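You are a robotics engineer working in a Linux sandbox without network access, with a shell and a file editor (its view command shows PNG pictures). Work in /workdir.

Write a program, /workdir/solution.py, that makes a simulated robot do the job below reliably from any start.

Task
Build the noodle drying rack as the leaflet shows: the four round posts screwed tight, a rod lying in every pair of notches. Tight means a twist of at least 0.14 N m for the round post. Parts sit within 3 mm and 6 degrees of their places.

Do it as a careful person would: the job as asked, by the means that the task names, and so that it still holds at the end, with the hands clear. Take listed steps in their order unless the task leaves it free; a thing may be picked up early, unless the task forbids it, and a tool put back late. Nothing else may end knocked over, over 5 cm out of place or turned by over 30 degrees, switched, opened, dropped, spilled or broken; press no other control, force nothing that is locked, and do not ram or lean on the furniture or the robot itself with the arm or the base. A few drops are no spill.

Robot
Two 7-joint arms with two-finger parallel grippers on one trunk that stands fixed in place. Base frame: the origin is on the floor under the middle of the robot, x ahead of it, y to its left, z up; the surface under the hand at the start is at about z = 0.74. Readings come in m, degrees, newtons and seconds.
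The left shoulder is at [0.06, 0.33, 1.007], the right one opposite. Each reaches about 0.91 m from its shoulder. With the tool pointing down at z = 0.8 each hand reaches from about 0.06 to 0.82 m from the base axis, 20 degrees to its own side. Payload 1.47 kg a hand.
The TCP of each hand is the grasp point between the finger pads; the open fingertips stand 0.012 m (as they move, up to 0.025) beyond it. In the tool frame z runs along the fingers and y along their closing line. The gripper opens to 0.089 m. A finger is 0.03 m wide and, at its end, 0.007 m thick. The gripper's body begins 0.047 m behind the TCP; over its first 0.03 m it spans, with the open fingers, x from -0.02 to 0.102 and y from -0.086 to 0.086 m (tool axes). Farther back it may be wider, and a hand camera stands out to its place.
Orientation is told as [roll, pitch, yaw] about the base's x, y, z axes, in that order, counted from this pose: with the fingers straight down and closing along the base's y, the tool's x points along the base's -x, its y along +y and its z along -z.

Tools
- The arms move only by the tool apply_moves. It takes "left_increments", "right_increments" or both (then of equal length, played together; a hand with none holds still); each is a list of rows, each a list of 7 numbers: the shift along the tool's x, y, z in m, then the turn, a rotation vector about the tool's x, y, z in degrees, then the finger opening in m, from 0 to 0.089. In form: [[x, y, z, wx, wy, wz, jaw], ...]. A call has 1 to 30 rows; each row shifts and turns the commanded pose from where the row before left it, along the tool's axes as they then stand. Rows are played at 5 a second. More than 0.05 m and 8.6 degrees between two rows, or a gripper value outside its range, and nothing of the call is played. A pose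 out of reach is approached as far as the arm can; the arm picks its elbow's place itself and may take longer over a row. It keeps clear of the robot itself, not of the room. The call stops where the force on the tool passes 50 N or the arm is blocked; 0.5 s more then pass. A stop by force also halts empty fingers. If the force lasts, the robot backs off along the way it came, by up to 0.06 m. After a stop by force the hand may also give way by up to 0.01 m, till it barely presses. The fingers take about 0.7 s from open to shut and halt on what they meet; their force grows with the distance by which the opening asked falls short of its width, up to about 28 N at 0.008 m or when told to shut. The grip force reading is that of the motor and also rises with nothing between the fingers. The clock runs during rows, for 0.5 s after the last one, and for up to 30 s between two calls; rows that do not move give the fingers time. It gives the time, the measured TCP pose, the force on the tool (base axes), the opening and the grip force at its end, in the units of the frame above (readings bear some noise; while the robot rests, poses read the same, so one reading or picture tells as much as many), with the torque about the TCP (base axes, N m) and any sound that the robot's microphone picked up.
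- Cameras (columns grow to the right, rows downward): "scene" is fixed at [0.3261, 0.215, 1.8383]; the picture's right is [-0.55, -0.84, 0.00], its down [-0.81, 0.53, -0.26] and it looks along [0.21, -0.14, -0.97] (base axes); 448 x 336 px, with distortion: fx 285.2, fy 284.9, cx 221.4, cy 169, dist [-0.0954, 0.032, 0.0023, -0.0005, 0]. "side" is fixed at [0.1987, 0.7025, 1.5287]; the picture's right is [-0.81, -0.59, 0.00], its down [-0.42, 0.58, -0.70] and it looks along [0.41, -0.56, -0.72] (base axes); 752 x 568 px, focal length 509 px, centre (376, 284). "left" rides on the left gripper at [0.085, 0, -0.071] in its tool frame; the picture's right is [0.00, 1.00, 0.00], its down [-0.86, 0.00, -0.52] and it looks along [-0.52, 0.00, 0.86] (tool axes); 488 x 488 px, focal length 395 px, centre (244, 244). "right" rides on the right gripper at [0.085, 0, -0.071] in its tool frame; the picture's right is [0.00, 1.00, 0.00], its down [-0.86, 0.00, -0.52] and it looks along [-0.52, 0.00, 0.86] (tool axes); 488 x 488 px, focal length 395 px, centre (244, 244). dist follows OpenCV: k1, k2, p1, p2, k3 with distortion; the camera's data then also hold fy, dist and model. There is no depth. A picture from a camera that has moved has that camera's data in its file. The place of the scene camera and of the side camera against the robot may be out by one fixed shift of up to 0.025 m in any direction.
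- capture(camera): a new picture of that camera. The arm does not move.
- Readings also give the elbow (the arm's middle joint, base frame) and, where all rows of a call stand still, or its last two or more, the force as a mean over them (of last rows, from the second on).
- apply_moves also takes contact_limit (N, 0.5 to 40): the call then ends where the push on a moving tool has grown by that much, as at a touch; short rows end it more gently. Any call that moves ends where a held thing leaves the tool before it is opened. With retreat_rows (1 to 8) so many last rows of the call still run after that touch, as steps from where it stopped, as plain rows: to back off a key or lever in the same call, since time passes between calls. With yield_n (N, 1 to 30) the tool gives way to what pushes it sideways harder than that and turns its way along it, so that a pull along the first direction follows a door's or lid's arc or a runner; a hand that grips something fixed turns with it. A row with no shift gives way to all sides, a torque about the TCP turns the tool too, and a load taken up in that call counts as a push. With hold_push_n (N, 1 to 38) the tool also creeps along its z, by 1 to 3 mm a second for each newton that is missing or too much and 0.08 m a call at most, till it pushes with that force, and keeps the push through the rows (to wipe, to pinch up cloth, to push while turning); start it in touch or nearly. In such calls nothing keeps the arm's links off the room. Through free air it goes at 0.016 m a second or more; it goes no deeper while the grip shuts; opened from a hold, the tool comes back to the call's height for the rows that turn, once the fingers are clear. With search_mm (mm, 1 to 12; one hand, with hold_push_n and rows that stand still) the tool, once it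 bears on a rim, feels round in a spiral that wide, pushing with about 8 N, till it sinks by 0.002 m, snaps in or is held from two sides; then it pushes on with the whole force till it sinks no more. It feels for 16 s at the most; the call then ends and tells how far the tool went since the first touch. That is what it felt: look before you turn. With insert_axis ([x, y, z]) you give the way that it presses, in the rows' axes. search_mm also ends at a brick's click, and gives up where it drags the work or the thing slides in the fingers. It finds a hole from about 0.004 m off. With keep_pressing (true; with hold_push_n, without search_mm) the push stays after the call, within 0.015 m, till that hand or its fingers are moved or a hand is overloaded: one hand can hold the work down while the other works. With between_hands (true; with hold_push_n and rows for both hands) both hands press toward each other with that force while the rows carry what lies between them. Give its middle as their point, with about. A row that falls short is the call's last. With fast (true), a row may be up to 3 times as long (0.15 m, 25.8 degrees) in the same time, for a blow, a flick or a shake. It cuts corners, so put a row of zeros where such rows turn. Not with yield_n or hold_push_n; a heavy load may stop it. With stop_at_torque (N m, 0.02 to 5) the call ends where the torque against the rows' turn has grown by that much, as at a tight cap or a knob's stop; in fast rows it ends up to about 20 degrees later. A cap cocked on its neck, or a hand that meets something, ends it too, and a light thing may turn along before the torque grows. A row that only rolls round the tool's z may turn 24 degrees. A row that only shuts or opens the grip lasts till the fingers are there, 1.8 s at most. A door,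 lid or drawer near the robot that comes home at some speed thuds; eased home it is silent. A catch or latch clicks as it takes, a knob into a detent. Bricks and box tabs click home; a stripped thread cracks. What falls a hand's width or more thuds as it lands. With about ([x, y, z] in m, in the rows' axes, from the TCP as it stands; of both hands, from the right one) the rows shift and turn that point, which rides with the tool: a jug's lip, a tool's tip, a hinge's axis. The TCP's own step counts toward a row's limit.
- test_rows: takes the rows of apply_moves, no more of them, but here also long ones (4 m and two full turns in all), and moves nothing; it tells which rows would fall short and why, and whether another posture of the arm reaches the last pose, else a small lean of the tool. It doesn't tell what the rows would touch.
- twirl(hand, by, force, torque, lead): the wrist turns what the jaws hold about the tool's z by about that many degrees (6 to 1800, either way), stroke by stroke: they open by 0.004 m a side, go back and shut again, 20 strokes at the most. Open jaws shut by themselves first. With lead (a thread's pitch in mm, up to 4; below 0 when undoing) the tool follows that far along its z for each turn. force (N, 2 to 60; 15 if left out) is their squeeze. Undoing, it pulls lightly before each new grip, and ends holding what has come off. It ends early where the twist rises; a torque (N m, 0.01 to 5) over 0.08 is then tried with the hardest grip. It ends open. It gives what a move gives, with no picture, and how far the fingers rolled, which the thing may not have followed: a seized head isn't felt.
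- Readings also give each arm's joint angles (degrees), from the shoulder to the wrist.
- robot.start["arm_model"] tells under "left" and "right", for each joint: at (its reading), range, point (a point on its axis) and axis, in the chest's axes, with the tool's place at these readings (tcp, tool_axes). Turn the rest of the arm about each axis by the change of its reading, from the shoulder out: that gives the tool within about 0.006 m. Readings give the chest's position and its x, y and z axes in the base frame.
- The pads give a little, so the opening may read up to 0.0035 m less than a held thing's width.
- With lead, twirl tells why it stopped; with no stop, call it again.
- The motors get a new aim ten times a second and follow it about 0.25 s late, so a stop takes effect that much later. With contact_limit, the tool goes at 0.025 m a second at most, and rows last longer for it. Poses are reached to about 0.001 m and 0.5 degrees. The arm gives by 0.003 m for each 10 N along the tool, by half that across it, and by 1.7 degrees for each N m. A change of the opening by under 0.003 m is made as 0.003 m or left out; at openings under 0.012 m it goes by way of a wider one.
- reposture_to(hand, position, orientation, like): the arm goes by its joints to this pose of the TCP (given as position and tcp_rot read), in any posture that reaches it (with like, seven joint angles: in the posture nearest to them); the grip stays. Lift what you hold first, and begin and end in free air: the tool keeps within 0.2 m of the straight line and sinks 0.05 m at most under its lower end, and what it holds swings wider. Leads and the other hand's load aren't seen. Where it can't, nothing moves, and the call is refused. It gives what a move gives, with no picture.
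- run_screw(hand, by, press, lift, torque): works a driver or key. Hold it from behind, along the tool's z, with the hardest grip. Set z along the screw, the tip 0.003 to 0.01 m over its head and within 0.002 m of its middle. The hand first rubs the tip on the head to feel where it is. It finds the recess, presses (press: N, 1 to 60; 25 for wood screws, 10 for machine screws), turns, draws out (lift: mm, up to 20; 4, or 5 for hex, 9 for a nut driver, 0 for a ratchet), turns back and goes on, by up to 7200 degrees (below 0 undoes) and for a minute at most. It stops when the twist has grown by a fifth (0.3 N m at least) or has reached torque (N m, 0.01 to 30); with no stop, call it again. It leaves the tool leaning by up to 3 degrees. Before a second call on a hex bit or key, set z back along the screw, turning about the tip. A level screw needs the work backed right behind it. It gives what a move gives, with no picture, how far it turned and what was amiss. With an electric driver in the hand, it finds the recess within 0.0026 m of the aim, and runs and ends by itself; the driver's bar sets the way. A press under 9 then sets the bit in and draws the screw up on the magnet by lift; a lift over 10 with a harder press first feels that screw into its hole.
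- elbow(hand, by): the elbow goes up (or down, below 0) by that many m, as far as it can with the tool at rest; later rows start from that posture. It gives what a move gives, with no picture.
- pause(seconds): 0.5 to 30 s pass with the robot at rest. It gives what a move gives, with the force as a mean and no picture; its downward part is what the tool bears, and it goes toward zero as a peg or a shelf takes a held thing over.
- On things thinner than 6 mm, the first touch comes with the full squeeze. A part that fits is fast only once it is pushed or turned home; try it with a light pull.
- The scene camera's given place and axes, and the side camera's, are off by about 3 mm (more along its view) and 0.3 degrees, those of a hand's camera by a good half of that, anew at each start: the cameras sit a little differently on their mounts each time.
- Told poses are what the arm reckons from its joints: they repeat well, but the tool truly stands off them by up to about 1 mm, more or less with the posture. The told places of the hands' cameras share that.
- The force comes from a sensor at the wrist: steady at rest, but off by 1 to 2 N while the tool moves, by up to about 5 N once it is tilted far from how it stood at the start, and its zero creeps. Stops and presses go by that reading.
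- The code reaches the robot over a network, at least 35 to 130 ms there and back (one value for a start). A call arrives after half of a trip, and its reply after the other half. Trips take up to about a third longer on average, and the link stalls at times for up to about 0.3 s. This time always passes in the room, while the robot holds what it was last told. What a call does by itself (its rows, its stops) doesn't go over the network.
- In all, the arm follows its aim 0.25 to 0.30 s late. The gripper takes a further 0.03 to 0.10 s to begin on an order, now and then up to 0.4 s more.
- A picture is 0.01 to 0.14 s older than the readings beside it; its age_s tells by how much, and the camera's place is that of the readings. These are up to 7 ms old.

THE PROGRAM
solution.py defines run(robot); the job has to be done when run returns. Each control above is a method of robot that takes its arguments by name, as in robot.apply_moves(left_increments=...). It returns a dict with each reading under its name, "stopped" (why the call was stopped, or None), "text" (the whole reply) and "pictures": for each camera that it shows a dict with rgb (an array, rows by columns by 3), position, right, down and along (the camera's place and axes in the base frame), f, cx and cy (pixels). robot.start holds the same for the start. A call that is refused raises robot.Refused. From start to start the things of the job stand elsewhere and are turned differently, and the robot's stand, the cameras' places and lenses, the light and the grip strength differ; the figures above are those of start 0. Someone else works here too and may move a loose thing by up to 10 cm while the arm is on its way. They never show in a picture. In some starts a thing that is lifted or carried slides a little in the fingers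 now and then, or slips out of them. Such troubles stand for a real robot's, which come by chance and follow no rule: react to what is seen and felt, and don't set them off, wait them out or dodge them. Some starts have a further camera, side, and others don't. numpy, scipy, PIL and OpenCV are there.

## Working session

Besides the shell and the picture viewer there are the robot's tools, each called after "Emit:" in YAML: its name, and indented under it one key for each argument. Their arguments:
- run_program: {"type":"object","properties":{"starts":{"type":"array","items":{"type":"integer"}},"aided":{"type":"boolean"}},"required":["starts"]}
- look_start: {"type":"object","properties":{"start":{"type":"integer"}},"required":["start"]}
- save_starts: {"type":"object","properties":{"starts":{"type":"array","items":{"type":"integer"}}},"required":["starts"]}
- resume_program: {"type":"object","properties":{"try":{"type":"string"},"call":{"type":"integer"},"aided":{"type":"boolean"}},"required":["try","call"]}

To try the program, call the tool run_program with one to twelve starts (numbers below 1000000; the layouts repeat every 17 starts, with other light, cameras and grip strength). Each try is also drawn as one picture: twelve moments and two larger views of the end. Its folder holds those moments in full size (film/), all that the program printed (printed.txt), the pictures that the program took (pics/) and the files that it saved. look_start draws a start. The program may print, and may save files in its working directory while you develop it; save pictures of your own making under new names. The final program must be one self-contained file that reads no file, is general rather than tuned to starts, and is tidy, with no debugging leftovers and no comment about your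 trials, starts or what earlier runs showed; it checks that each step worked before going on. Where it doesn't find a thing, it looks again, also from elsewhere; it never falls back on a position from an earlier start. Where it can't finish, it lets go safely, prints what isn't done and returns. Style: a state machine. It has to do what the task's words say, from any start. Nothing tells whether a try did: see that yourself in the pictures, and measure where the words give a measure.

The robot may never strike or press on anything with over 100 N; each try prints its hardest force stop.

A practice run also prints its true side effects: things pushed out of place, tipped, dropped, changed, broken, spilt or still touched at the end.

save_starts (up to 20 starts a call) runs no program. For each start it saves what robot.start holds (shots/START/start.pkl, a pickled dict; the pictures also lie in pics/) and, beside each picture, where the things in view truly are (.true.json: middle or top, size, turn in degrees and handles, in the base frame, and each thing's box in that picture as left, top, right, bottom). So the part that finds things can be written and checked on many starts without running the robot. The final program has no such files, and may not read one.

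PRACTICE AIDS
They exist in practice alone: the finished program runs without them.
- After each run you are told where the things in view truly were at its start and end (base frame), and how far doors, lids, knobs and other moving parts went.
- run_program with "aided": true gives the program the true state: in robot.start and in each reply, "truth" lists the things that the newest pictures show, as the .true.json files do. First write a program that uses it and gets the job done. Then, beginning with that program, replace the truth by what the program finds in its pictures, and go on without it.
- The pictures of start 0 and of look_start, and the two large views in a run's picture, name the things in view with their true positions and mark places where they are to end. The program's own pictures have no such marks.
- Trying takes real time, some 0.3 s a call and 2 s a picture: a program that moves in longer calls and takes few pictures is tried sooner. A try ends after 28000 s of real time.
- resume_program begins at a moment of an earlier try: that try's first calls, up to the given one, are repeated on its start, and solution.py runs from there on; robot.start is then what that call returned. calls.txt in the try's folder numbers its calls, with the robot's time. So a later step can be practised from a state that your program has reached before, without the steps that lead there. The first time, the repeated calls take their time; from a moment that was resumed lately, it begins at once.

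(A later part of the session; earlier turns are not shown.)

```bash
cd /workdir; sed -n 1,300p src/g_states.py
```

```text
# ---------------------------------------------------------------- the state machine

class State(enum.Enum):
    START = "raise the hands out of the way"
    SURVEY = "look over the table and find the parts"
    SHIFT_BASE = "slide the base to where its far places can be reached"
    CHOOSE = "take the next place in the leaflet's order and plan for it"
    APPROACH = "go over the part and look at it"
    NUDGE = "sweep the part away from a ledge"
    SHOVE = "push the part out of a narrow place"
    GRASP = "take the part"
    CARRY = "bring it over its place and look at both"
    SEAT = "lower it into its place by feel"
    PUT_DOWN = "lay it on a bare spot instead"
    ADJUST = "shift a seated part to the middle of its place"
    CHECK = "look whether it sits"
    TIGHTEN = "screw a round post down"
    INSPECT = "measure the rack after a step of the leaflet"
    RECOVER = "get clear after a move was stopped"
    FINISH = "take the hands away and report"
    DONE = "return"


SURVEY_POINTS = ((0.50, 0.46), (0.71, 0.46), (0.71, 0.26), (0.50, 0.26), (0.50, 0.06), (0.71, 0.06))
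SLIGHTLY_WOUND, BADLY_WOUND = 22.0, 65.0
SEATING_FORCE = 8.0     # newtons
FULL_TWIST, GOOD_TWIST, LEAST_TWIST = 0.2, 0.17, 0.14       # newton metres
TURNING_GRIP, MOST_TURNS, MOST_STROKES = 0.016, 7, 80
MAX_ATTEMPTS, MAX_SURVEYS, MAX_HALTS = 10, 16, 20


class Builder:
    """Each state is the method of its name, which does its work, checks it and returns the next state."""

    def __init__(self, robot):
        self.robot = robot
        self.arms = [Arm(robot, "right"), Arm(robot, "left")]       # the one at work comes first
        self.scene = Scene()
        self.slot, self.plan, self.purpose = None, None, None       # the purpose is the state that the plan leads to
        self.goal, self.sighting = None, None       # the held part's pose in its slot, and a close look's correction
        self.inspected = 1          # the last step of the leaflet that was seen to be right
        self.surveys, self.fruitless, self.halts, self.shifts = 0, 0, 0, 0

    def run(self):
        state = State.START
        while state is not State.DONE:
            try:
                state = getattr(self, state.name.lower())()
            except Exception as trouble:        # whatever went wrong, the hand has to get clear
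                print(f"stopped while trying to {state.value}: {trouble}")
                self.halts += 1
                if state is State.FINISH:
                    state = self.report()
                else:
                    state = State.RECOVER if self.halts < MAX_HALTS + 5 else State.FINISH

    # ------------------------------------------------------------ moves and looks that several states use

    @property
    def arm(self):
        return self.arms[0]

    def travel(self, goal):
        arm = self.arm
        if self.scene.ground:
            arm.follow(route(self.scene, arm, goal, 0.02 if arm.load else 0.035))
        else:
            arm.move(goal, step=0.035)

    def head_for(self, goal):
        """Travels as near as the arm gets to `goal`, or to a roomy place above it, and relaxes the arm there."""
        arm, scene = self.arm, self.scene
        arm.jaw = arm.jaw if arm.load else JAW_OPEN
        while scene.ground and goal[2, 3] < 1.2 and scene.clearance(arm, goal, JAW_OPEN, scene.obstacles(), arm.load) < 0.045:
            goal = arm.within_reach(shifted(goal, 0.02 * Z))
        with contextlib.suppress(OutOfReach):
            self.travel(goal)
            if SLIGHTLY_WOUND < arm.winding < BADLY_WOUND:
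                arm.unwind()

    def park(self):
        """Takes the hand aside and high up, where even a badly wound arm has room to relax."""
        arm = self.arm
        rotation = hand_rotation(180.0 + 20.0 * arm.side, (15.0, 0.0))
        for _ in range(2):
            self.head_for(pose(np.array([0.42, 0.5 * arm.side, 1.2]) - rotation @ CAMERA, rotation))
            if arm.winding < BADLY_WOUND or arm.pose[2, 3] < 1.1:
                break
            arm.unwind()

    def use(self, arm):
        if arm is not self.arm or arm.winding > BADLY_WOUND:
            self.park()
        if arm is not self.arm:
            self.arms.reverse()

    def snapshot_from(self, camera):
        self.head_for(self.arm.overhead(np.asarray(camera)))
        return self.arm.snapshot()

    def rack_views(self, offsets=((-1, -1), (-1, 1), (1, 1), (1, -1))):
        top = max(part.balls()[:, 2].max() for part in self.scene.rack())
        middle = self.scene.base.middle * (1, 1, 0) + max(top + 0.32, 1.15) * Z - 0.03 * X
        return [self.arm.view(self.snapshot_from(middle + 0.064 * np.array([x, y, 0]))) for x, y in offsets]

    def calibrate(self, snapshots):
        """Finds how the camera sits on the hand, from views of the base with the hand turned three ways."""
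        arm, base = self.arm, self.scene.base
        outward = arm.bearing(base.middle)
        spot = arm.shoulder + min(length((base.middle - arm.shoulder)[:2]), 0.64) * toward(outward)
        arm.move(pose([*spot[:2], 1.05], hand_rotation(180.0 + outward)), step=0.035)
        views = []
        for spin in (-120.0, 0.0, 120.0):
            arm.move(pose([*spot[:2], 0.96], hand_rotation(180.0 + outward + spin)), step=0.035)
            views.append(arm.view())
        arm.rise(0.1)
        views += [arm.view(snapshot) for snapshot in snapshots]
        found = fit([base], views, [], base.pose, [0.003, 0.003, 0, 0, 0, 1.0], mount_spread=[0.0015, 0.0015, 0.004, 0.2, 0.2, 0.2])
        if found.score > FAIR_FIT:
            arm.mount, base.pose = arm.mount @ found.mount, found.motion @ base.pose

    def let_go(self, shape):
        """Opens the fingers and draws them back."""
        arm = self.arm
        arm.jaw, arm.load = HANDLING[shape].opening, None
        tool = released(arm.aim, shape)
        arm.play([tool] * 3)
        arm.move(arm.within_reach(tool @ pose(-0.03 * Z)), step=0.008)
        arm.rise(HOVER - 0.025)

    def lose_sight_of(self, part):
        print(f"a {part.shape.name} is not where it was seen")
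        self.scene.forget(part)
        self.scene.mirages.append(part)
        return State.SURVEY

    # ------------------------------------------------------------ the states

    def start(self):
        for _ in range(2):
            self.arms.reverse()
            self.arm.jaw = JAW_OPEN
            self.arm.rise(max(1.08 - self.arm.pose[2, 3], 0.0))
            self.park()
        return State.SURVEY

    def survey(self):
        scene, first = self.scene, self.scene.ground is None
        if self.surveys == MAX_SURVEYS:
            return State.FINISH
        elsewhere = 0.05 * toward(137.0 * self.surveys) * (self.surveys > 0)
        self.surveys += 1
        snapshots = {}
        for arm in list(self.arms):
            self.use(arm)
            snapshots[arm] = [self.snapshot_from(elsewhere + (x, y * arm.side, 1.19)) for x, y in SURVEY_POINTS]

        def views():
            return [arm.view(snapshot) for arm in self.arms for snapshot in snapshots[arm]]

        if first:
            for arm in self.arms:
                arm.balance = white_balance([picture for picture, _ in snapshots[arm]])
            if not scene.find_base(views()):
                return State.SURVEY
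            for arm in list(self.arms):
                self.use(arm)
                self.calibrate(snapshots[arm])
            scene.take_stock(views())
            scene.ground = Ground(views(), scene.base, scene.loose)
            scene.note_holders()
        else:
            if not scene.refit_rack(views(), 0.004, 1.5) and not scene.find_base(views()):
                return State.SURVEY
            close_views = self.rack_views()
            scene.refit_rack(close_views)
            scene.review(close_views)
            scene.take_stock(views() + close_views)
        missing = {shape.name: scene.missing(shape) for shape in STOCK if scene.missing(shape) > 0}
        self.fruitless = self.fruitless + 1 if missing else 0
        if missing:
            print(f"not found: {missing}")
        return State.SURVEY if 0 < self.fruitless < 3 else State.SHIFT_BASE

    def shift_base(self):
        scene = self.scene
        if self.shifts == 4 or len(scene.rack()) > 1:
            return State.CHOOSE
        for push in itertools.islice(pushes(scene, list(self.arms)), 12):
            self.use(push.arm)
            if self.arm.can_follow([shifted(push.tools[0], LIFT * Z), *push.tools]):
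                break
        else:
            return State.CHOOSE
        self.shifts += 1
        arm = self.arm
        arm.jaw = PUSH_OPENING
        self.travel(arm.within_reach(shifted(push.tools[0], HOVER * Z)))
        if scene.refit_rack([arm.view()]):
            arm.move(shifted(push.tools[0], LIFT * Z))
            if not arm.feel_through(push.tools[0]):
                arm.play(arm.path(push.tools[1:], 0.005, 2.0), contact_limit=30)
                scene.move_rack(arm.pose @ inverse(push.tools[1]))
                arm.move(arm.within_reach(arm.pose @ inverse(push.tools[1]) @ push.tools[0]), step=0.005)
            arm.rise(HOVER)
        views = self.rack_views()
        return State.SHIFT_BASE if scene.find_base(views) and scene.refit_rack(views) else State.SURVEY

    def choose(self):
        scene = self.scene
        unfinished = [slot for slot in scene.slots if not slot.done]
        step = min((slot.step for slot in unfinished), default=scene.slots[-1].step + 1)
        self.inspected = min(self.inspected, step - 1)
        if self.inspected < step - 1:
            return State.INSPECT
        if not unfinished:
            return State.FINISH
        slot = self.slot = max((slot for slot in unfinished if slot.step == step), key=lambda slot: (
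            bool(slot.part or scene.occupants(slot)),
            length(scene.target(slot)[:3, 3] - scene.supplier(self.arms, slot.shape).shoulder)))
        if slot.correction is not None:
            slot.corrections += 1
        elif slot.attempts >= MAX_ATTEMPTS:
            return State.FINISH
        else:
            slot.attempts += 1
            if slot.part:
                return State.TIGHTEN
        for self.purpose, options in self.ways_to_fill(slot):
            for self.plan in itertools.islice(options, 25):
                pick, place = np.array([self.plan.part.pose, self.plan.goal]) @ inverse(self.plan.grip)
                self.use(self.plan.arm)
                if self.arm.can_follow([poised(pick), pick, shifted(place, LIFT * Z), place]):
                    return State.APPROACH
        print(f"{slot}: no way to get a part there")
        if slot.part:
            slot.correction, slot.corrections = None, MAX_CORRECTIONS
            return State.CHOOSE
        slot.attempts += 2
        scene.loose = [part for part in scene.loose if part.shape is not slot.shape]        # they are looked for afresh
        return State.SURVEY

    def ways_to_fill(self, slot):
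        """Groups of plans, each with its purpose; what lies in the slot or astray is moved first."""
        scene, arms, occupants = self.scene, list(self.arms), self.scene.occupants(slot)
        if slot.part:
            yield State.ADJUST, plans(scene, arms, [slot.part], shifted(slot.part.pose, slot.correction)[None], lifting=False)
            return
        goals = scene.target(slot) @ HANDLING[slot.shape].symmetries
        stock = [part for part in scene.loose if part.shape is slot.shape]
        strays = [part for part in stock if scene.is_astray(part)]
        if slot.attempts == 1:      # before the rack grows in the way
            yield State.NUDGE, nudges(scene, arms, stock)
        for parts in [occupants] if occupants else [strays, stock] if 0 < len(strays) < len(stock) else [stock]:
            if len(occupants) <= 1:
                yield State.CARRY, plans(scene, arms, [part for part in parts if part in stock], goals)
            for part in parts:
                yield State.PUT_DOWN, detours(scene, arms, part, None if occupants else goals)
            yield State.NUDGE, nudges(scene, arms, parts)
            for blocker, part in blockers(scene, arms, parts)[:6]:
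                if blocker not in scene.loose:
                    scene.shut_in = part
                yield State.PUT_DOWN, detours(scene, arms, blocker)
            yield State.SHOVE, shoves(scene, arms, parts)

    def approach(self):
        arm, scene, part = self.arm, self.scene, self.plan.part
        if part.shape is ROD:       # its ends, and the second rail, are out of sight from close by
            if not scene.refit_rack(self.rack_views([(0, 0)])):
                return State.SURVEY
            where = scene.measure(part, [arm.view(self.snapshot_from(part.middle + 0.33 * Z - 0.02 * X))], 0.003, 0.7)
            if where is None:
                return self.lose_sight_of(part)
            part.pose = where
        arm.jaw = self.plan.opening
        self.travel(arm.within_reach(poised(part.pose @ inverse(self.plan.grip), HOVER)))
        if not self.follow_with_eye(part, 0.003):
            return self.lose_sight_of(part)
        return self.purpose if self.purpose in (State.NUDGE, State.SHOVE) else State.GRASP

    def follow_with_eye(self, part, shift):
        """Corrects the part's pose by a close look; tells whether it is there, or may be there behind others."""
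        view = self.arm.view()
        if len(view.outline([part], self.scene.others(part))[0]) < 30:
            return True
        where = self.scene.measure(part, [view], shift, 2.5)
        if where is not None:
            lengthwise = (where[:3, 3] - part.pose[:3, 3]) @ where[:3, 2] if part.shape is ROD else 0.0
            part.pose = shifted(where, -lengthwise * where[:3, 2])
        return where is not None

    def straddle(self):
        """Lowers the fingers to their planned place at the part."""
        arm, pick = self.arm, self.plan.part.pose @ inverse(self.plan.grip)
        if arm.feel_through(arm.within_reach(poised(pick, HOVER - 0.015)), poised(pick), pick):
            if arm.pose[2, 3] - pick[2, 3] > 0.004:
                raise Halted("the fingers met something on the way down")
            arm.rise(0.0015)
```

```bash
cd /workdir; sed -n 300,580p src/g_states.py
```

```text
            arm.rise(0.0015)

    def nudge(self):
        arm, part = self.arm, self.plan.part
        across = unit(np.cross(Z, part.pose[:3, 2]))
        way = across * ((self.plan.goal - part.pose)[:3, 3] @ across)
        play = unit(way) * (self.plan.opening - HANDLING[part.shape].width) / 2
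        self.straddle()
        if arm.feel_through(shifted(arm.aim, -0.008 * Z), force=TOUCH - 1.0, step=0.0007):
            arm.rise(0.001)
        start = arm.pose
        arm.feel_through(shifted(arm.aim, way + play), step=0.002)
        arm.move(shifted(arm.aim, -play), step=0.002)
        part.pose = shifted(part.pose, (arm.pose - start)[:3, 3] * (1, 1, 0))
        arm.rise(HOVER)
        return State.CHOOSE if self.follow_with_eye(part, 0.004) else self.lose_sight_of(part)

    def shove(self):
        arm, plan = self.arm, self.plan
        self.straddle()
        arm.feel_through(plan.goal @ inverse(plan.grip), force=SEATING_FORCE)
        arm.rise(HOVER)
        self.scene.forget(plan.part)
        return State.SURVEY

    def grasp(self):
        arm, part, grip = self.arm, self.plan.part, self.plan.grip
        self.straddle()
        if not self.follow_with_eye(part, 0.0015):
            arm.rise(HOVER)
            return self.lose_sight_of(part)
        aside = (part.pose @ inverse(grip) - arm.pose)[:3, 3] @ arm.pose[:3, 1]
        if abs(aside) > 0.001:
            arm.move(arm.aim @ pose(aside * Y))
        arm.set_jaw(0.0)
        if not self.grips(part):
            self.scene.mirages.append(part)
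            arm.set_jaw(self.plan.opening)
            raise Halted("the fingers did not close on the part")
        if self.purpose is not State.ADJUST:
            self.scene.forget(part)
            arm.load = Part(part.shape, inverse(arm.pose) @ part.pose)
            arm.rise(LIFT)
            self.confirm_hold()
        return self.purpose

    def grips(self, part):
        return abs(self.arm.read("width") - HANDLING[part.shape].width) < 0.0045

    def confirm_hold(self):
        if not self.grips(self.arm.load):
            raise Halted("the fingers lost their hold")

    def adjust(self):
        arm, slot = self.arm, self.slot
        start, lifted = arm.pose, shifted(arm.aim, 0.0015 * (slot.shape is ROD) * Z)
        arm.feel_through(lifted, shifted(lifted, slot.correction), force=TOUCH + 2.0, step=0.002)
        slot.part.pose, slot.correction = shifted(slot.part.pose, (arm.pose - start)[:3, 3] * (1, 1, 0)), None
        self.let_go(slot.shape)
        return State.CHECK

    def carry(self):
        arm, scene, slot = self.arm, self.scene, self.slot
        goals = scene.target(slot) @ HANDLING[slot.shape].symmetries
        self.goal = goals[nearest(goals, self.plan.goal)]
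        self.use(arm)
        self.travel(lookout(scene, arm, slot, self.goal @ inverse(arm.load.pose), slot.attempts % 2 == 0))
        view = arm.view()
        self.sighting = scene.sight_rack([view], self.goal[:3, 3], spin=0.5, within=0.12 if slot.shape in STANDING else 0.2)
        if self.sighting is None:
            print("the rack is not where it was")
            views = self.rack_views()
            return self.try_again() if scene.find_base(views) and scene.refit_rack(views) else self.set_aside()
        if slot.shape is ROD:       # a rod that has tipped in the fingers is levelled by the rails
            lengthwise = (self.sighting @ self.goal - self.goal)[:3, 3] @ self.goal[:3, 2]
            self.sighting = shifted(self.sighting, -lengthwise * self.goal[:3, 2])
        elif self.load_has_slid(view) and not self.can_set_down(self.goal):
            return self.set_aside()
        return State.SEAT

    def load_has_slid(self, view):
        """Measures how the part sits in the fingers; tells whether it has slid or tipped there."""
        arm = self.arm
        view.in_hand = view.in_hand[:1]
        held, grip = Part(arm.load.shape, arm.pose @ arm.load.pose), arm.pose @ pose((finger_tip(0.0) - PAD) * Z)
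        best = firm = fit([held], [view], [], grip, [0.001, 0.0007, 0.001, 0.5, 1.0, 0.5])
        for tip, play, margin in ((0, 1.0, 0.03), (0, 4.0, 0.08), *((tip, 4.0, 0.1) for tip in (9, -9, 18, -18, 27, -27))):
            guess = shifted(turned(np.eye(4), grip[:3, 3], grip[:3, 1], tip), -0.004 * Z)
            found = fit([Part(held.shape, guess @ held.pose)], [view], [], grip, [0.004, 0.0007, 0.004, 0.5, play, 0.5])
            sunk = (found.motion @ guess @ grip - grip)[2, 3] < 0.0005
            if sunk and found.score > max(best.score + 0.01, firm.score + margin):
                best = found._replace(motion=found.motion @ guess)
            if play > 1.0 and best.score > 0.6:
                break
        if best.score > FAIR_FIT:
            arm.load.pose = inverse(arm.pose) @ best.motion @ held.pose
        return best is not firm

    def can_set_down(self, goal):
        """Whether the hand can bring its load to the pose `goal` and open there."""
        arm, scene, shape = self.arm, self.scene, self.arm.load.shape
        tool = goal @ inverse(arm.load.pose)
        return (np.isfinite(strain(arm, tool))
                and access(scene, arm, released(tool, shape), HANDLING[shape].opening, scene.obstacles()) > TIGHT)

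    def seat(self):
        arm, slot = self.arm, self.slot
        rest = THREAD if slot.shape is ROUND_POST else 0.0
        goal = shifted(self.sighting @ self.goal, rest * Z)
        place, depth = goal @ inverse(arm.load.pose), slot.entry - rest
        allowed = depth + 0.013 if slot.shape is ROD else min(depth / 2, 0.006)     # a rod may hang low in the fingers

        def gap():
            return (arm.pose @ arm.load.pose - goal)[2, 3]

        top = max((arm.aim - place)[2, 3], depth + 0.02)
        way = [arm.within_reach(shifted(place, height * Z)) for height in (top, *np.linspace(top, depth + 0.006, 4))]
        if not arm.feel_through(*way, force=SEATING_FORCE, step=0.005):
            arm.feel_through(shifted(place, -0.006 * Z), force=SEATING_FORCE, step=0.002)
        if self.grips(slot) and allowed < gap() < depth + 0.004:
            arm.play([arm.aim] * 5, hold_push_n=SEATING_FORCE, search_mm=4, insert_axis=(-arm.pose[2, :3]).tolist())
        self.confirm_hold()
        if gap() > allowed:
            print(f"{slot}: it does not go in")
            arm.rise(LIFT)
            return self.try_again()
        slot.fill(Part(slot.shape, shifted(self.goal, rest * Z)))
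        self.let_go(slot.shape)
        return State.CHECK

    def try_again(self):
        self.slot.attempts += 1
        if self.purpose is State.PUT_DOWN or self.slot.attempts % 4 == 0 or self.halts >= MAX_HALTS:
            return self.set_aside()
        return State.CARRY

    def set_aside(self):
        """Plans to put the held part on a bare spot, a new one after each halt, or else back where it was."""
        arm = self.arm
        held, goal = Part(arm.load.shape, arm.pose @ arm.load.pose), self.plan.part.pose
        places = filter(self.can_set_down, resting_places(self.scene, held, self.plan.goal[:3, :3], held.middle))
        for place in itertools.islice(places, 3 * self.halts, 3 * self.halts + 60, 4):
            tool = place @ inverse(arm.load.pose)
            if arm.can_follow([shifted(tool, LIFT * Z), tool]):
                goal = place
                break
        self.plan, self.purpose = self.plan._replace(goal=goal), State.PUT_DOWN
        return State.PUT_DOWN

    def put_down(self):
        arm = self.arm
        tool = self.plan.goal @ inverse(arm.load.pose)
        self.travel(arm.within_reach(shifted(tool, LIFT * Z)))
        if not arm.feel_through(shifted(tool, 0.006 * Z)):
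            arm.feel_through(shifted(tool, -0.003 * Z), force=TOUCH - 1.0, step=0.001)
        part = Part(arm.load.shape, come_to_rest(arm.load.shape, arm.pose @ arm.load.pose))
        self.scene.loose.append(part)
        self.let_go(part.shape)
        views = [arm.view(self.snapshot_from(part.middle * (1, 1, 0) + (-0.03, aside, 1.19))) for aside in (-0.08, 0.08)]
        return State.CHOOSE if self.scene.locate(part, views, 0.004, 1.5) else self.lose_sight_of(part)

    def check(self):
        slot = self.slot
        where = self.scene.measure(slot.part, [self.arm.view()], 0.002, 1.0)
        if where is None or self.scene.misplacement(slot, Part(slot.shape, where)) > TOLERANCE[slot.shape] + 0.002:
            return State.INSPECT
        return State.CHOOSE

    def tighten(self):
        scene, slot = self.scene, self.slot
        ways = {arm: strokes(scene, arm, slot.part) for arm in self.arms}
        self.use(max(ways, key=lambda arm: len(ways[arm]) * (1 + (arm is self.arm))))
        arm, stroke, opening = self.arm, ways[self.arm], HANDLING[ROUND_POST].opening
        if not stroke:
            return State.SURVEY
        arm.jaw = opening
        self.travel(arm.within_reach(shifted(stroke[len(stroke) // 2], HOVER * Z)))
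        where = scene.measure(slot.part, [arm.view()], 0.002, 0.0)
        if where is None:
            return State.SURVEY
        axis = Part(ROUND_POST, where).middle
        aside = (axis - slot.part.middle) * (1, 1, 0)
        stroke = [shifted(tool, aside - (THREAD / 2 + PITCH * STROKE_STEP * k / 360) * Z) for k, tool in enumerate(stroke)]
        if arm.feel_through(*[arm.within_reach(shifted(stroke[len(stroke) // 2], height * Z)) for height in (0.05, 0.03, 0.0)]):
            raise Halted("the fingers met something on the way down")
        turns, wanted = 0.0, GOOD_TWIST
        for _ in range(MOST_STROKES):
            arm.follow(stroke[nearest(stroke, arm.pose)::-1])
            arm.set_jaw(TURNING_GRIP)
            stopped = arm.play(stroke[1:], stop_at_torque=0.14)
            gripping = arm.twist(axis)
            arm.set_jaw(opening)
            turns += STROKE_STEP * nearest(stroke, arm.pose) / 360
            if gripping - arm.twist(axis) > 0.06 or turns > THREAD / PITCH + (-0.4 if stopped else 0.8):
                slot.tight = self.final_twist(stroke, axis) > wanted
                wanted = max(wanted - 0.01, LEAST_TWIST)
            if slot.tight or turns > MOST_TURNS:
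                break
        if slot.tight:
            slot.part.pose = shifted(slot.part.pose, (scene.target(slot) - slot.part.pose)[2, 3] * Z)
        else:
            print(f"{slot}: it does not get tight")
            slot.attempts += 2
        self.let_go(ROUND_POST)
        return State.CHECK if slot.tight else State.INSPECT

    def final_twist(self, stroke, axis):
        """Turns the post on in small steps, with the hardest grip; returns the largest twist that it took."""
        arm = self.arm
        reached = nearest(stroke, arm.pose)
        first = max(min(reached, len(stroke) - 7), 0)

        def twist_at(angle):
            tool = turned(stroke[first], axis, Z, -angle)
            arm.play(arm.path([tool], 0.01, 7.5) + [tool] * 3)
            return arm.twist(axis)

        arm.follow(stroke[first:reached + 1][::-1])
        unloaded, twists = twist_at(0), {}
        arm.set_jaw(0.0)
        for angle in range(3, min(48, STROKE_STEP * (len(stroke) - first - 1)) + 1, 3):
            twists[angle] = twist_at(angle)
            if twists[angle] - unloaded > FULL_TWIST:
                break
        arm.set_jaw(HANDLING[ROUND_POST].opening)
        peak = max(twists, key=twists.get)
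        return twists[peak] - twist_at(peak)        # the sensor's zero changes with the posture

    def inspect(self):
        scene, count = self.scene, len(self.scene.others())
        views = self.rack_views()
        if not scene.refit_rack(views):
            return State.SURVEY
        scene.review(views)
        self.inspected = min((slot.step - 1 for slot in scene.slots if not slot.done), default=scene.slots[-1].step)
        return State.CHOOSE if len(scene.others()) == count else State.SURVEY

    def recover(self):
        arm = self.arm
        arm.play([arm.aim] * 2)
        if arm.load and arm.read("width") < HANDLING[arm.load.shape].width - 0.0045:
            print(f"a {arm.load.shape.name} slipped out of the fingers")
            arm.load = None
        else:
            self.scene.snags.append(arm.pose)
        if not arm.load and arm.jaw < 0.02:
            arm.set_jaw(arm.read("width") + 0.015)
        arm.rise(0.03 if arm.load else HOVER)
        if not arm.load:
            return State.SURVEY if self.halts < MAX_HALTS else State.FINISH
        self.use(arm)
        return self.try_again()

    def finish(self):
        arm = self.arm
        if arm.load:        # it is lowered until it rests on something
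            with contextlib.suppress(OutOfReach):
                arm.feel_through(shifted(arm.aim, (TABLE - arm.aim[2, 3]) * Z))
            self.let_go(arm.load.shape)
        self.park()
        return self.report()

    def report(self):
        faults = []
        for slot in self.scene.slots:
            if not slot.part:
                faults.append(f"{slot} is missing")
            elif self.scene.misplacement(slot, slot.part) > 0.003:
                faults.append(f"{slot} is out of its place")
            elif slot.shape is ROUND_POST and not slot.tight:
                faults.append(f"{slot} is not tight")
        print("\n".join(f"not done: {fault}" for fault in faults) or "the rack is built")
        return State.DONE


def run(robot):
    Builder(robot).run()
```

```bash
cd /workdir; cat src/e_scene.py
```

```text
# ---------------------------------------------------------------- what is where

STOCK = {RAIL: 4, ROD: 8, ROUND_POST: 4, SQUARE_POST: 4}
SURE_FIT, GOOD_FIT, FAIR_FIT = 0.58, 0.45, 0.35
THREAD, PITCH = 0.0042, 0.001       # a round post slides onto its stud up to THREAD above its seat
TOLERANCE = {SQUARE_POST: 0.0027, ROUND_POST: 0.0021, RAIL: 0.0022, ROD: 0.0018}
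MAX_CORRECTIONS = 4


class Slot:
    """A place on the rack; `entry` is how far above it a part first meets what holds it."""

    def __init__(self, step, shape, place, entry, supports=()):
        self.step, self.shape, self.place, self.entry, self.supports = step, shape, place, entry, supports
        self.part, self.tight = None, False
        self.correction = None      # the shift that the part needs although it sits on its supports
        self.attempts, self.corrections = 0, 0

    def fill(self, part):
        self.part, self.tight, self.correction = part, False, None

    def ask_for(self, correction):
        self.correction = correction if self.corrections < MAX_CORRECTIONS else None

    @property
    def done(self):
        return self.part is not None and self.correction is None and (self.tight or self.shape is not ROUND_POST)

    def __str__(self):
        return f"step {self.step}, {self.shape.name} at {np.round(self.place[:3, 3], 3).tolist()} on the base"


def rack_slots():
    """The places of all parts, by the steps of the leaflet (step 1 is the base itself)."""
    slots, holders = [], [[]] * 4
    for step, shape, level in ((2, SQUARE_POST, 0.0), (5, ROUND_POST, POST + RAIL_BODY)):
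        into, onto = (TENON, STUD) if shape is SQUARE_POST else (STUD - RAIL_BODY, PIN)
        posts = [Slot(step, shape, pose((x, y, level)), into, below) for (x, y), below in zip(HOLES, holders)]
        rails = [Slot(step + 1, RAIL, pose((pair[0].place[0, 3], 0.0, level + POST), turn(Z, 90) @ LYING), onto, pair)
                 for pair in (posts[:2], posts[2:])]
        rods = [Slot(step + 2, ROD, pose((0.0, y, level + POST + RAIL_BODY + ROD_RADIUS), LYING), 0.009, rails)
                for y in NOTCHES]
        slots, holders = slots + posts + rails + rods, [[post] for post in posts]
    return slots


class Ground:
    """Heights of the table, the trays and other things, taken from their colours."""

    def __init__(self, views, base, parts):
        parts = [part for part in parts if lowest(part) > (TABLE + TRAY) / 2]
        colour = Survey(views, parts).colours((TABLE + TRAY) / 2)
        wooden = np.logical_or(*material(colour)).astype(np.uint8)
        edge = int(np.median(np.argmax(cv2.erode(wooden, np.ones((9, 1))), 0))) - 4
        self.edge = Survey.grid[max(edge, 0), 0, 0]
        on_base = outside_base(base.pose, np.dstack([Survey.grid, wooden])) < 0.006
        other = ((wooden == 0) & ~on_base & (Survey.grid[..., 0] > self.edge + 0.004)).astype(np.uint8)
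        other = cv2.morphologyEx(other, cv2.MORPH_CLOSE, np.ones((3, 3)))
        bulky = cv2.morphologyEx(other, cv2.MORPH_OPEN, np.ones((21, 21)))
        labels, trays = cv2.connectedComponents(bulky)[1], np.zeros_like(other)
        under_parts = [labels[self.cells(part.middle)] for part in parts]
        for label in {label for label in under_parts if label and under_parts.count(label) > 2}:
            corners = cv2.boxPoints(cv2.minAreaRect(cv2.findNonZero((labels == label).astype(np.uint8))))
            cv2.fillConvexPoly(trays, np.rint(corners).astype(np.int32), 1)
        elsewhere = 1 - cv2.dilate(trays, np.ones((9, 9)))
        things = cv2.dilate(bulky * elsewhere, np.ones((31, 31))) * other * elsewhere
        things = cv2.morphologyEx(things, cv2.MORPH_CLOSE, np.ones((61, 61)))       # closed over wood-coloured print
        depth = cv2.distanceTransform(things, cv2.DIST_L2, 3) * CELL
        self.heights = np.where(trays, TRAY, TABLE + things * np.minimum(0.02 + 1.5 * depth, 0.2)).astype(np.float32)
        self.room = cv2.distanceTransform((self.heights < TABLE + 0.001).astype(np.uint8), cv2.DIST_L2, 3) * CELL
        self.heights = cv2.dilate(self.heights, np.ones((3, 3)))

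    @staticmethod
    def cells(points):
        index = np.rint((np.asarray(points)[..., :2] - Survey.grid[0, 0]) / CELL).astype(int)
        return tuple(np.moveaxis(np.clip(index, 0, np.array(Survey.grid.shape[:2]) - 1), -1, 0))


def rail_roll(rail):
    return angle_between(rail[:3, 0], Z)


def outside_base(base, points):
    """How far points lie outside the outline of the base at pose `base`."""
    return np.max(np.abs(carried(inverse(base), points)[..., :2]) - BASE_HALF, -1)


class Scene:
    """The base, the parts on it and the loose ones, kept up to date from pictures."""

    def __init__(self):
        self.base, self.ground = None, None
        self.slots, self.loose = rack_slots(), []
        self.holders = np.zeros((0, 4))      # cups, pegs and cradles on the trays, as balls
        self.mirages = []                    # matches that a closer look did not bear out
        self.snags = []                      # tool poses at which a move was stopped
        self.shut_in = None                  # the loose part for whose sake rods are taken out of the rack

    def rack(self):
        return [self.base] + [slot.part for slot in self.slots if slot.part]

    def others(self, *parts):
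        return [part for part in self.rack() + self.loose if part not in parts]

    def missing(self, shape):
        return STOCK[shape] - sum(part.shape is shape for part in self.others())

    def supplier(self, arms, shape):
        """The arm that has the loose parts of this shape at hand."""
        stock = [part.middle for part in self.loose if part.shape is shape] or [self.base.middle]
        return min(arms, key=lambda arm: length(arm.shoulder - np.mean(stock, 0)))

    def height(self, points):
        on_base = outside_base(self.base.pose, points) < 0.003
        return np.maximum(self.ground.heights[Ground.cells(points)], BASE_TOP * on_base)

    def forget(self, part):
        self.loose = [other for other in self.loose if other is not part]
        for slot in self.slots:
            if slot.part is part:
                slot.fill(None)

    def obstacles(self, *but):
        return np.vstack([self.holders] + [part.balls() for part in self.others(*but)])

    def open_space(self, *but):
        """For every cell of the ground, how far around it is level and bare."""
        heights = self.height(np.dstack([Survey.grid, self.ground.heights])).astype(np.float32)
        bare = (cv2.morphologyEx(heights, cv2.MORPH_GRADIENT, np.ones((3, 3))) < 0.002) & (heights < BASE_TOP + 0.001)
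        bare &= Survey.grid[..., 0] > self.ground.edge
        bare[Ground.cells(self.obstacles(*but))] = False
        return cv2.distanceTransform(bare.astype(np.uint8), cv2.DIST_L2, 3) * CELL

    def headroom(self, tool, opening):
        """How far the hand stays above the ground."""
        corners = carried(tool, hand_corners(opening))
        return np.min(corners[:, 2] - self.height(corners))

    def clearance(self, arm, tool, opening, obstacles, load=None):
        """The smallest gap between the arm, with what it holds, and everything else; the ground may come closer."""
        gap = min(hand_gap(hand_boxes(opening), tool, obstacles), arm.forearm_gap(tool, obstacles),
                  self.headroom(tool, opening) + 0.003)
        return min(gap, self.part_clearance(Part(load.shape, tool @ load.pose), obstacles)) if load else gap

    def part_clearance(self, part, obstacles, sagging=False):
        """The smallest gap around a held part; if `sagging`, also when it slides down and tips in the fingers."""
        balls = part.balls()[::2]
        sag = sagging * (0.014 + 0.5 * length(balls[:, :2] - part.middle[:2]))
        offsets = balls[:, None, :3] - obstacles[:, :3]
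        offsets[..., 2] -= np.clip(offsets[..., 2], 0.0, sag[:, None])
        gaps = length(offsets) - balls[:, 3:] - obstacles[:, 3]
        return min(gaps.min(initial=1.0), np.min(balls[:, 2] - balls[:, 3] - sag - self.height(balls[:, :3])))

    def misgiving(self, tools):
        """A cost for tool poses like those at which a move was stopped."""
        return sum(3.0 * (length((tools - snag)[..., :2, 3]) < 0.02) * (likeness(tools, snag) > 2.95) for snag in self.snags)

    def target(self, slot):
        """Where the slot's part belongs, going by the parts that carry it."""
        place = self.base.pose @ slot.place
        supports = [support.part for support in slot.supports if support.part]
        if not supports:
            return place
        if slot.shape is ROD:
            points = [min(carried(rail.pose, [(RAIL_BODY, 0, notch) for notch in NOTCHES]),
                          key=lambda point: length(point - place[:3, 3])) for rail in supports]
        else:
            points = [carried(post.pose, (0, 0, POST + 0.02)) for post in supports]
        shift = (np.mean(points, 0) - place[:3, 3]) * (1, 1, 0)
        if slot.shape is ROD:
            shift -= place[:3, 2] * (shift @ place[:3, 2])
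        if len(points) == 2:
            place = turned(place, place[:3, 3], Z, wrapped(heading(points[1] - points[0]) - heading(place[:3, 2]), 180))
        return shifted(place, shift)

    def offset(self, slot, part):
        return part.middle - Part(slot.shape, self.base.pose @ slot.place).middle

    def misplacement(self, slot, part):
        """How far the part is from the slot's place; infinite unless it sits on the slot's supports."""
        offset, axis = self.offset(slot, part), (self.base.pose @ slot.place)[:3, 2]
        if slot.shape in STANDING:      # a post cannot sink below its seat
            seated = offset[2] < 0.004 + THREAD * (slot.shape is ROUND_POST)
        else:                           # both ends have to be in line with their notches or pins
            reach, play, rise = (0.125, 0.0055, 0.007) if slot.shape is ROD else (0.085, 0.009, 0.004)
            aside = np.abs(np.array([offset, reach * part.pose[:3, 2]]) @ np.cross(Z, axis)).sum()
            seated = aside < play and abs(offset[2]) < rise and (slot.shape is ROD or rail_roll(part.pose) < 5.0)
        level = abs(wrapped(angle_between(part.pose[:3, 2], axis), 180)) < 5.0
        return length(offset[:2]) if seated and level and length(offset[:2]) < 0.011 else np.inf

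    def way_home(self, slot):
        """The level shift that brings the slot's part to its place; a rod can only go lengthwise."""
        way, axis = -self.offset(slot, slot.part) * (1, 1, 0), (self.base.pose @ slot.place)[:3, 2]
        return axis * (way @ axis) if slot.shape is ROD else way

    def measure(self, part, views, shift, spin):
        """Where a resting part is in a close look, if it is near where it was thought to be; else None."""
        spread, others = [shift, shift, 0.0007, 0.4, 0.4, spin], self.others(part)
        found = fit([part], views, others, pose(part.middle), spread)
        result = Part(part.shape, found.motion @ part.pose)
        if found.score < FAIR_FIT or not has_its_colour(result, found.score, views, others):
            return None
        for step in (-0.034, -0.017, 0.017, 0.034) if part.shape is RAIL else ():      # its teeth repeat
            rival = Part(RAIL, result.pose @ pose(step * Z))
            if fit([rival], views, others, pose(rival.middle), spread).score > found.score + 0.04:
                return None
        return result.pose

    def locate(self, part, views, shift, tilt, least=GOOD_FIT):
        """Fits a part's pose, searching on where the match is a poor one; returns the score, or 0 if not found."""
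        roll = 0.0 if part.shape in (ROUND_POST, ROD) else tilt
        vaguest = [0.002, 0.002, 0.0005, 0, 0, 12.0] if part.shape is SQUARE_POST else [0.0005, 0.0005, 0.008, 0, 0, 0]
        best, views = Fit(np.eye(4), 0.0, 0, None), from_one_camera(part, views)
        for stage, spread in enumerate(([shift] * 3 + [tilt, tilt, roll], vaguest,
                                        [1.5 * shift] * 3 + [3 * tilt, 3 * tilt, 6 * roll], [0.001] * 3 + [1.0, 1.0, roll])):
            if stage == 0 or stage == 1 and part.shape is ROD or 0.2 < best.score < 0.66:
                trial = Part(part.shape, best.motion @ part.pose)
                found = fit([trial], views, self.others(part), pose(trial.middle, trial.pose[:3, :3]), spread)
                if found.score > best.score and found.seen > 30:
                    best = found._replace(motion=found.motion @ best.motion)
        moved = Part(part.shape, best.motion @ part.pose)
        if best.score < least or lowest(moved) < TABLE - 0.004:
            return 0.0
        if not has_its_colour(moved, best.score, views, self.others(part)):
            return 0.0
        part.pose = moved.pose
        return best.score

    def sight_rack(self, views, focus, shift=0.002, spin=0.7, within=np.inf):
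        """The motion from where the rack is believed to stand to where these views show it; None if they do not."""
        found = fit(self.rack(), views, self.loose, pose(focus), [shift, shift, 0.0005, 0.0, 0.0, spin], within)
        return found.motion if found.score > FAIR_FIT else None

    def refit_rack(self, views, shift=0.002, spin=0.7):
        """Measures anew where the base stands, with everything on it; tells whether it was seen."""
        motion = self.sight_rack(views, self.base.middle, shift, spin)
        if motion is not None:
            self.move_rack(shifted(motion, (BASE_TOP - (motion @ self.base.pose)[2, 3]) * Z))
        return motion is not None

    def move_rack(self, motion):
        riders = [part for part in self.loose if outside_base(self.base.pose, part.middle) < 0.0]
        for part in self.rack() + riders:
            part.pose = motion @ part.pose

    def find_base(self, views):
        """Looks for the base all over the table; what stands on it goes along."""
        best = Fit(None, FAIR_FIT, 0, None)
        for guess in Survey(views).candidates(BASE, RESTS[BASE][0], TABLE, 6):
            found = fit([guess], views, [], guess.pose, [0.004, 0.004, 0.0, 0.0, 0.0, 1.5])
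            if found.score > best.score:
                best = found._replace(motion=found.motion @ guess.pose)
        if best.motion is None:
            return False
        self.base = self.base or Part(BASE, best.motion)
        flip = pose(rotation=turn(Z, 180 * (best.motion[:3, 0] @ self.base.pose[:3, 0] < 0)))
        self.move_rack(best.motion @ flip @ inverse(self.base.pose))
        return True

    def is_borne(self, part):
        """Whether the part rests low down, on the base or on other parts, and reaches into nothing."""
        balls, contact = part.balls(), max(overlap(part, other) for other in self.others(part))
        outside = outside_base(self.base.pose, balls[:, :3])
        if np.any((outside < -0.004) & (balls[:, 2] < BASE_TOP - 0.008 * (part.shape is SQUARE_POST))):
            return False
        if contact > 0.005 or self.ground and np.mean(self.ground.heights[Ground.cells(balls)] > TRAY + 0.005) > 0.2:
            return False
        return lowest(part) < (BASE_TOP + 0.006 if outside.min() < 0.0 else TRAY + 0.016) or contact > -0.005

    def find_loose(self, views, shape, floors, rests, tries):
        """Matches for the missing parts of one shape, each with its score."""
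        survey, matches = Survey(views, self.others(self.base)), []
        area = self.ground is None or self.ground.heights < TRAY + 0.005
        for floor, rest in itertools.product(floors, rests):
            for guess in survey.candidates(shape, rest, floor, tries * (1 + self.missing(shape)), area):
                contact = max(overlap(guess, other) for other in self.others())
                if floor <= BASE_TOP or contact > -0.008:
                    score = self.locate(guess, views, 0.003, 1.5)
                    if score and self.is_borne(guess):
                        matches.append((score, guess))
        return matches

    def doubt(self, part):
        """How much less a match counts where there was a false one before, or along the base's rim, which looks alike."""
        along_rim = np.median(np.abs(outside_base(self.base.pose, part.balls()[:, :3]))) < 0.016
        return 0.1 * (along_rim + sum(length(part.middle - mirage.middle) < 0.008 for mirage in self.mirages))

    def admit(self, matches, least):
        """Takes the best matches for real parts, as long as some are missing and there is room for them."""
        for score, part in sorted(((score - self.doubt(part), part) for score, part in matches), key=lambda match: -match[0]):
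            vacant = part not in self.loose and all(overlap(part, other) < 0.005 for other in self.others())
            if score > least and self.missing(part.shape) > 0 and vacant:
                self.loose.append(part)

    def take_stock(self, views):
        """Keeps the loose parts that are still in place and looks for the others, in likely places first."""
        matches = [(self.locate(part, views, 0.002, 1.0, FAIR_FIT + 0.04), part) for part in self.loose]
        self.loose = [part for score, part in matches if score and not self.is_astray(part)]
        self.admit(matches, SURE_FIT)
        for slot in self.slots:         # a part may have dropped right into its place
            supported = all(support.part for support in slot.supports)
            if not slot.part and supported and self.missing(slot.shape) > 0 and not self.occupants(slot):
                part = Part(slot.shape, self.target(slot))
                if self.locate(part, views, 0.0015, 0.7, GOOD_FIT + 0.05) and np.isfinite(self.misplacement(slot, part)):
                    slot.fill(part)
        on_rack = sorted({BASE_TOP + slot.place[2, 3] + 0.022 for slot in self.slots if slot.part and slot.shape is RAIL})
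        stages = (([TRAY - 0.001], lambda shape: RESTS[shape][:1], 3),
                  ([TRAY - 0.004, BASE_TOP] + on_rack, RESTS.get, 3),
                  ([TRAY - 0.003, BASE_TOP], leaning_rests, 1))
        for (floors, rests, tries), shape in itertools.product(stages, STOCK):
            if self.missing(shape) > 0:
                matches += self.find_loose(views, shape, floors, rests(shape), tries)
                self.admit(matches, SURE_FIT)
        self.admit(matches, GOOD_FIT)

    def covered(self, slot):
        """Whether other parts of the rack rest on the slot's part or hide it."""
        return any(slot in other.supports or other.shape is slot.shape is ROD and other.step > slot.step
                   for other in self.slots if other.part)

    def frames_at_rest(self):
        """Whether no frame is due to be shifted and no screwing is under way; either makes the rods creep."""
        return (all(slot.correction is None for slot in self.slots if slot.shape is not ROD)
                and len({slot.done for slot in self.slots if slot.shape is ROUND_POST}) == 1)

    def review(self, views):
        """Measures the topmost parts of the rack and notes which of them are gone, unseated or shifted."""
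        for slot in reversed(self.slots):
            if not slot.part or self.covered(slot):
                continue
            part, slot.correction = slot.part, None
            if not self.locate(part, views, 0.0015, 0.7, FAIR_FIT):
                print(f"{slot}: not seen there")
                slot.fill(None)
                continue
            error = self.misplacement(slot, part)
            if np.isinf(error):
                if not slot.tight:
                    print(f"{slot}: not seated")
                    slot.fill(None)
                    self.loose.append(part)
            elif slot.shape is ROD:     # its height is hard to see, and it follows the frames when they are set right
                part.pose = shifted(self.target(slot), -self.way_home(slot))
                if error > TOLERANCE[ROD] and length(self.way_home(slot)) > 0.001 and self.frames_at_rest():
                    slot.ask_for(self.way_home(slot))
            elif error > TOLERANCE[slot.shape]:
                slot.ask_for(self.way_home(slot))
            elif slot.shape in STANDING:
                part.pose = shifted(self.base.pose @ slot.place, THREAD * (slot.shape is ROUND_POST and not slot.tight) * Z)

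    def occupants(self, slot):
        """The loose parts that lie where the slot's part belongs, or that it would shut in again."""
        return [part for part in self.loose if overlap(part, Part(slot.shape, self.target(slot))) > -0.002
                or slot.shape is ROD and part is self.shut_in]

    def free_rods(self):
        """The rods in the rack that can be lifted straight out of it."""
        top = max((slot.step for slot in self.slots if slot.part and slot.shape is RAIL), default=0)
        return [slot.part for slot in self.slots if slot.part and slot.shape is ROD and slot.step > top]

    def is_astray(self, part):
        """Whether the loose part lies off the trays or by the base, where the growing rack may shut it in."""
        return abs(self.height(part.middle) - TRAY) > 0.002 or outside_base(self.base.pose, part.balls()[:, :3]).min() < 0.02

    def note_holders(self):
        """Remembers the cups, pegs and cradles that the parts rest in at the start."""
        for part in self.loose:
            if part.shape in (SQUARE_POST, ROUND_POST) and part.pose[2, 2] > 0.98:
                radius = 0.013 if part.shape is SQUARE_POST else 0.005
                self.holders = np.vstack([self.holders, [*part.pose[:2, 3], TRAY + 0.004, radius]])
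            elif part.shape is ROD and part.pose[2, 3] > TRAY + 0.011:
                cradles = carried(part.pose, [(0, 0, -0.11), (0, 0, 0.11)]) - 0.008 * Z
                self.holders = np.vstack([self.holders, np.column_stack([cradles, (0.011, 0.011)])])
```

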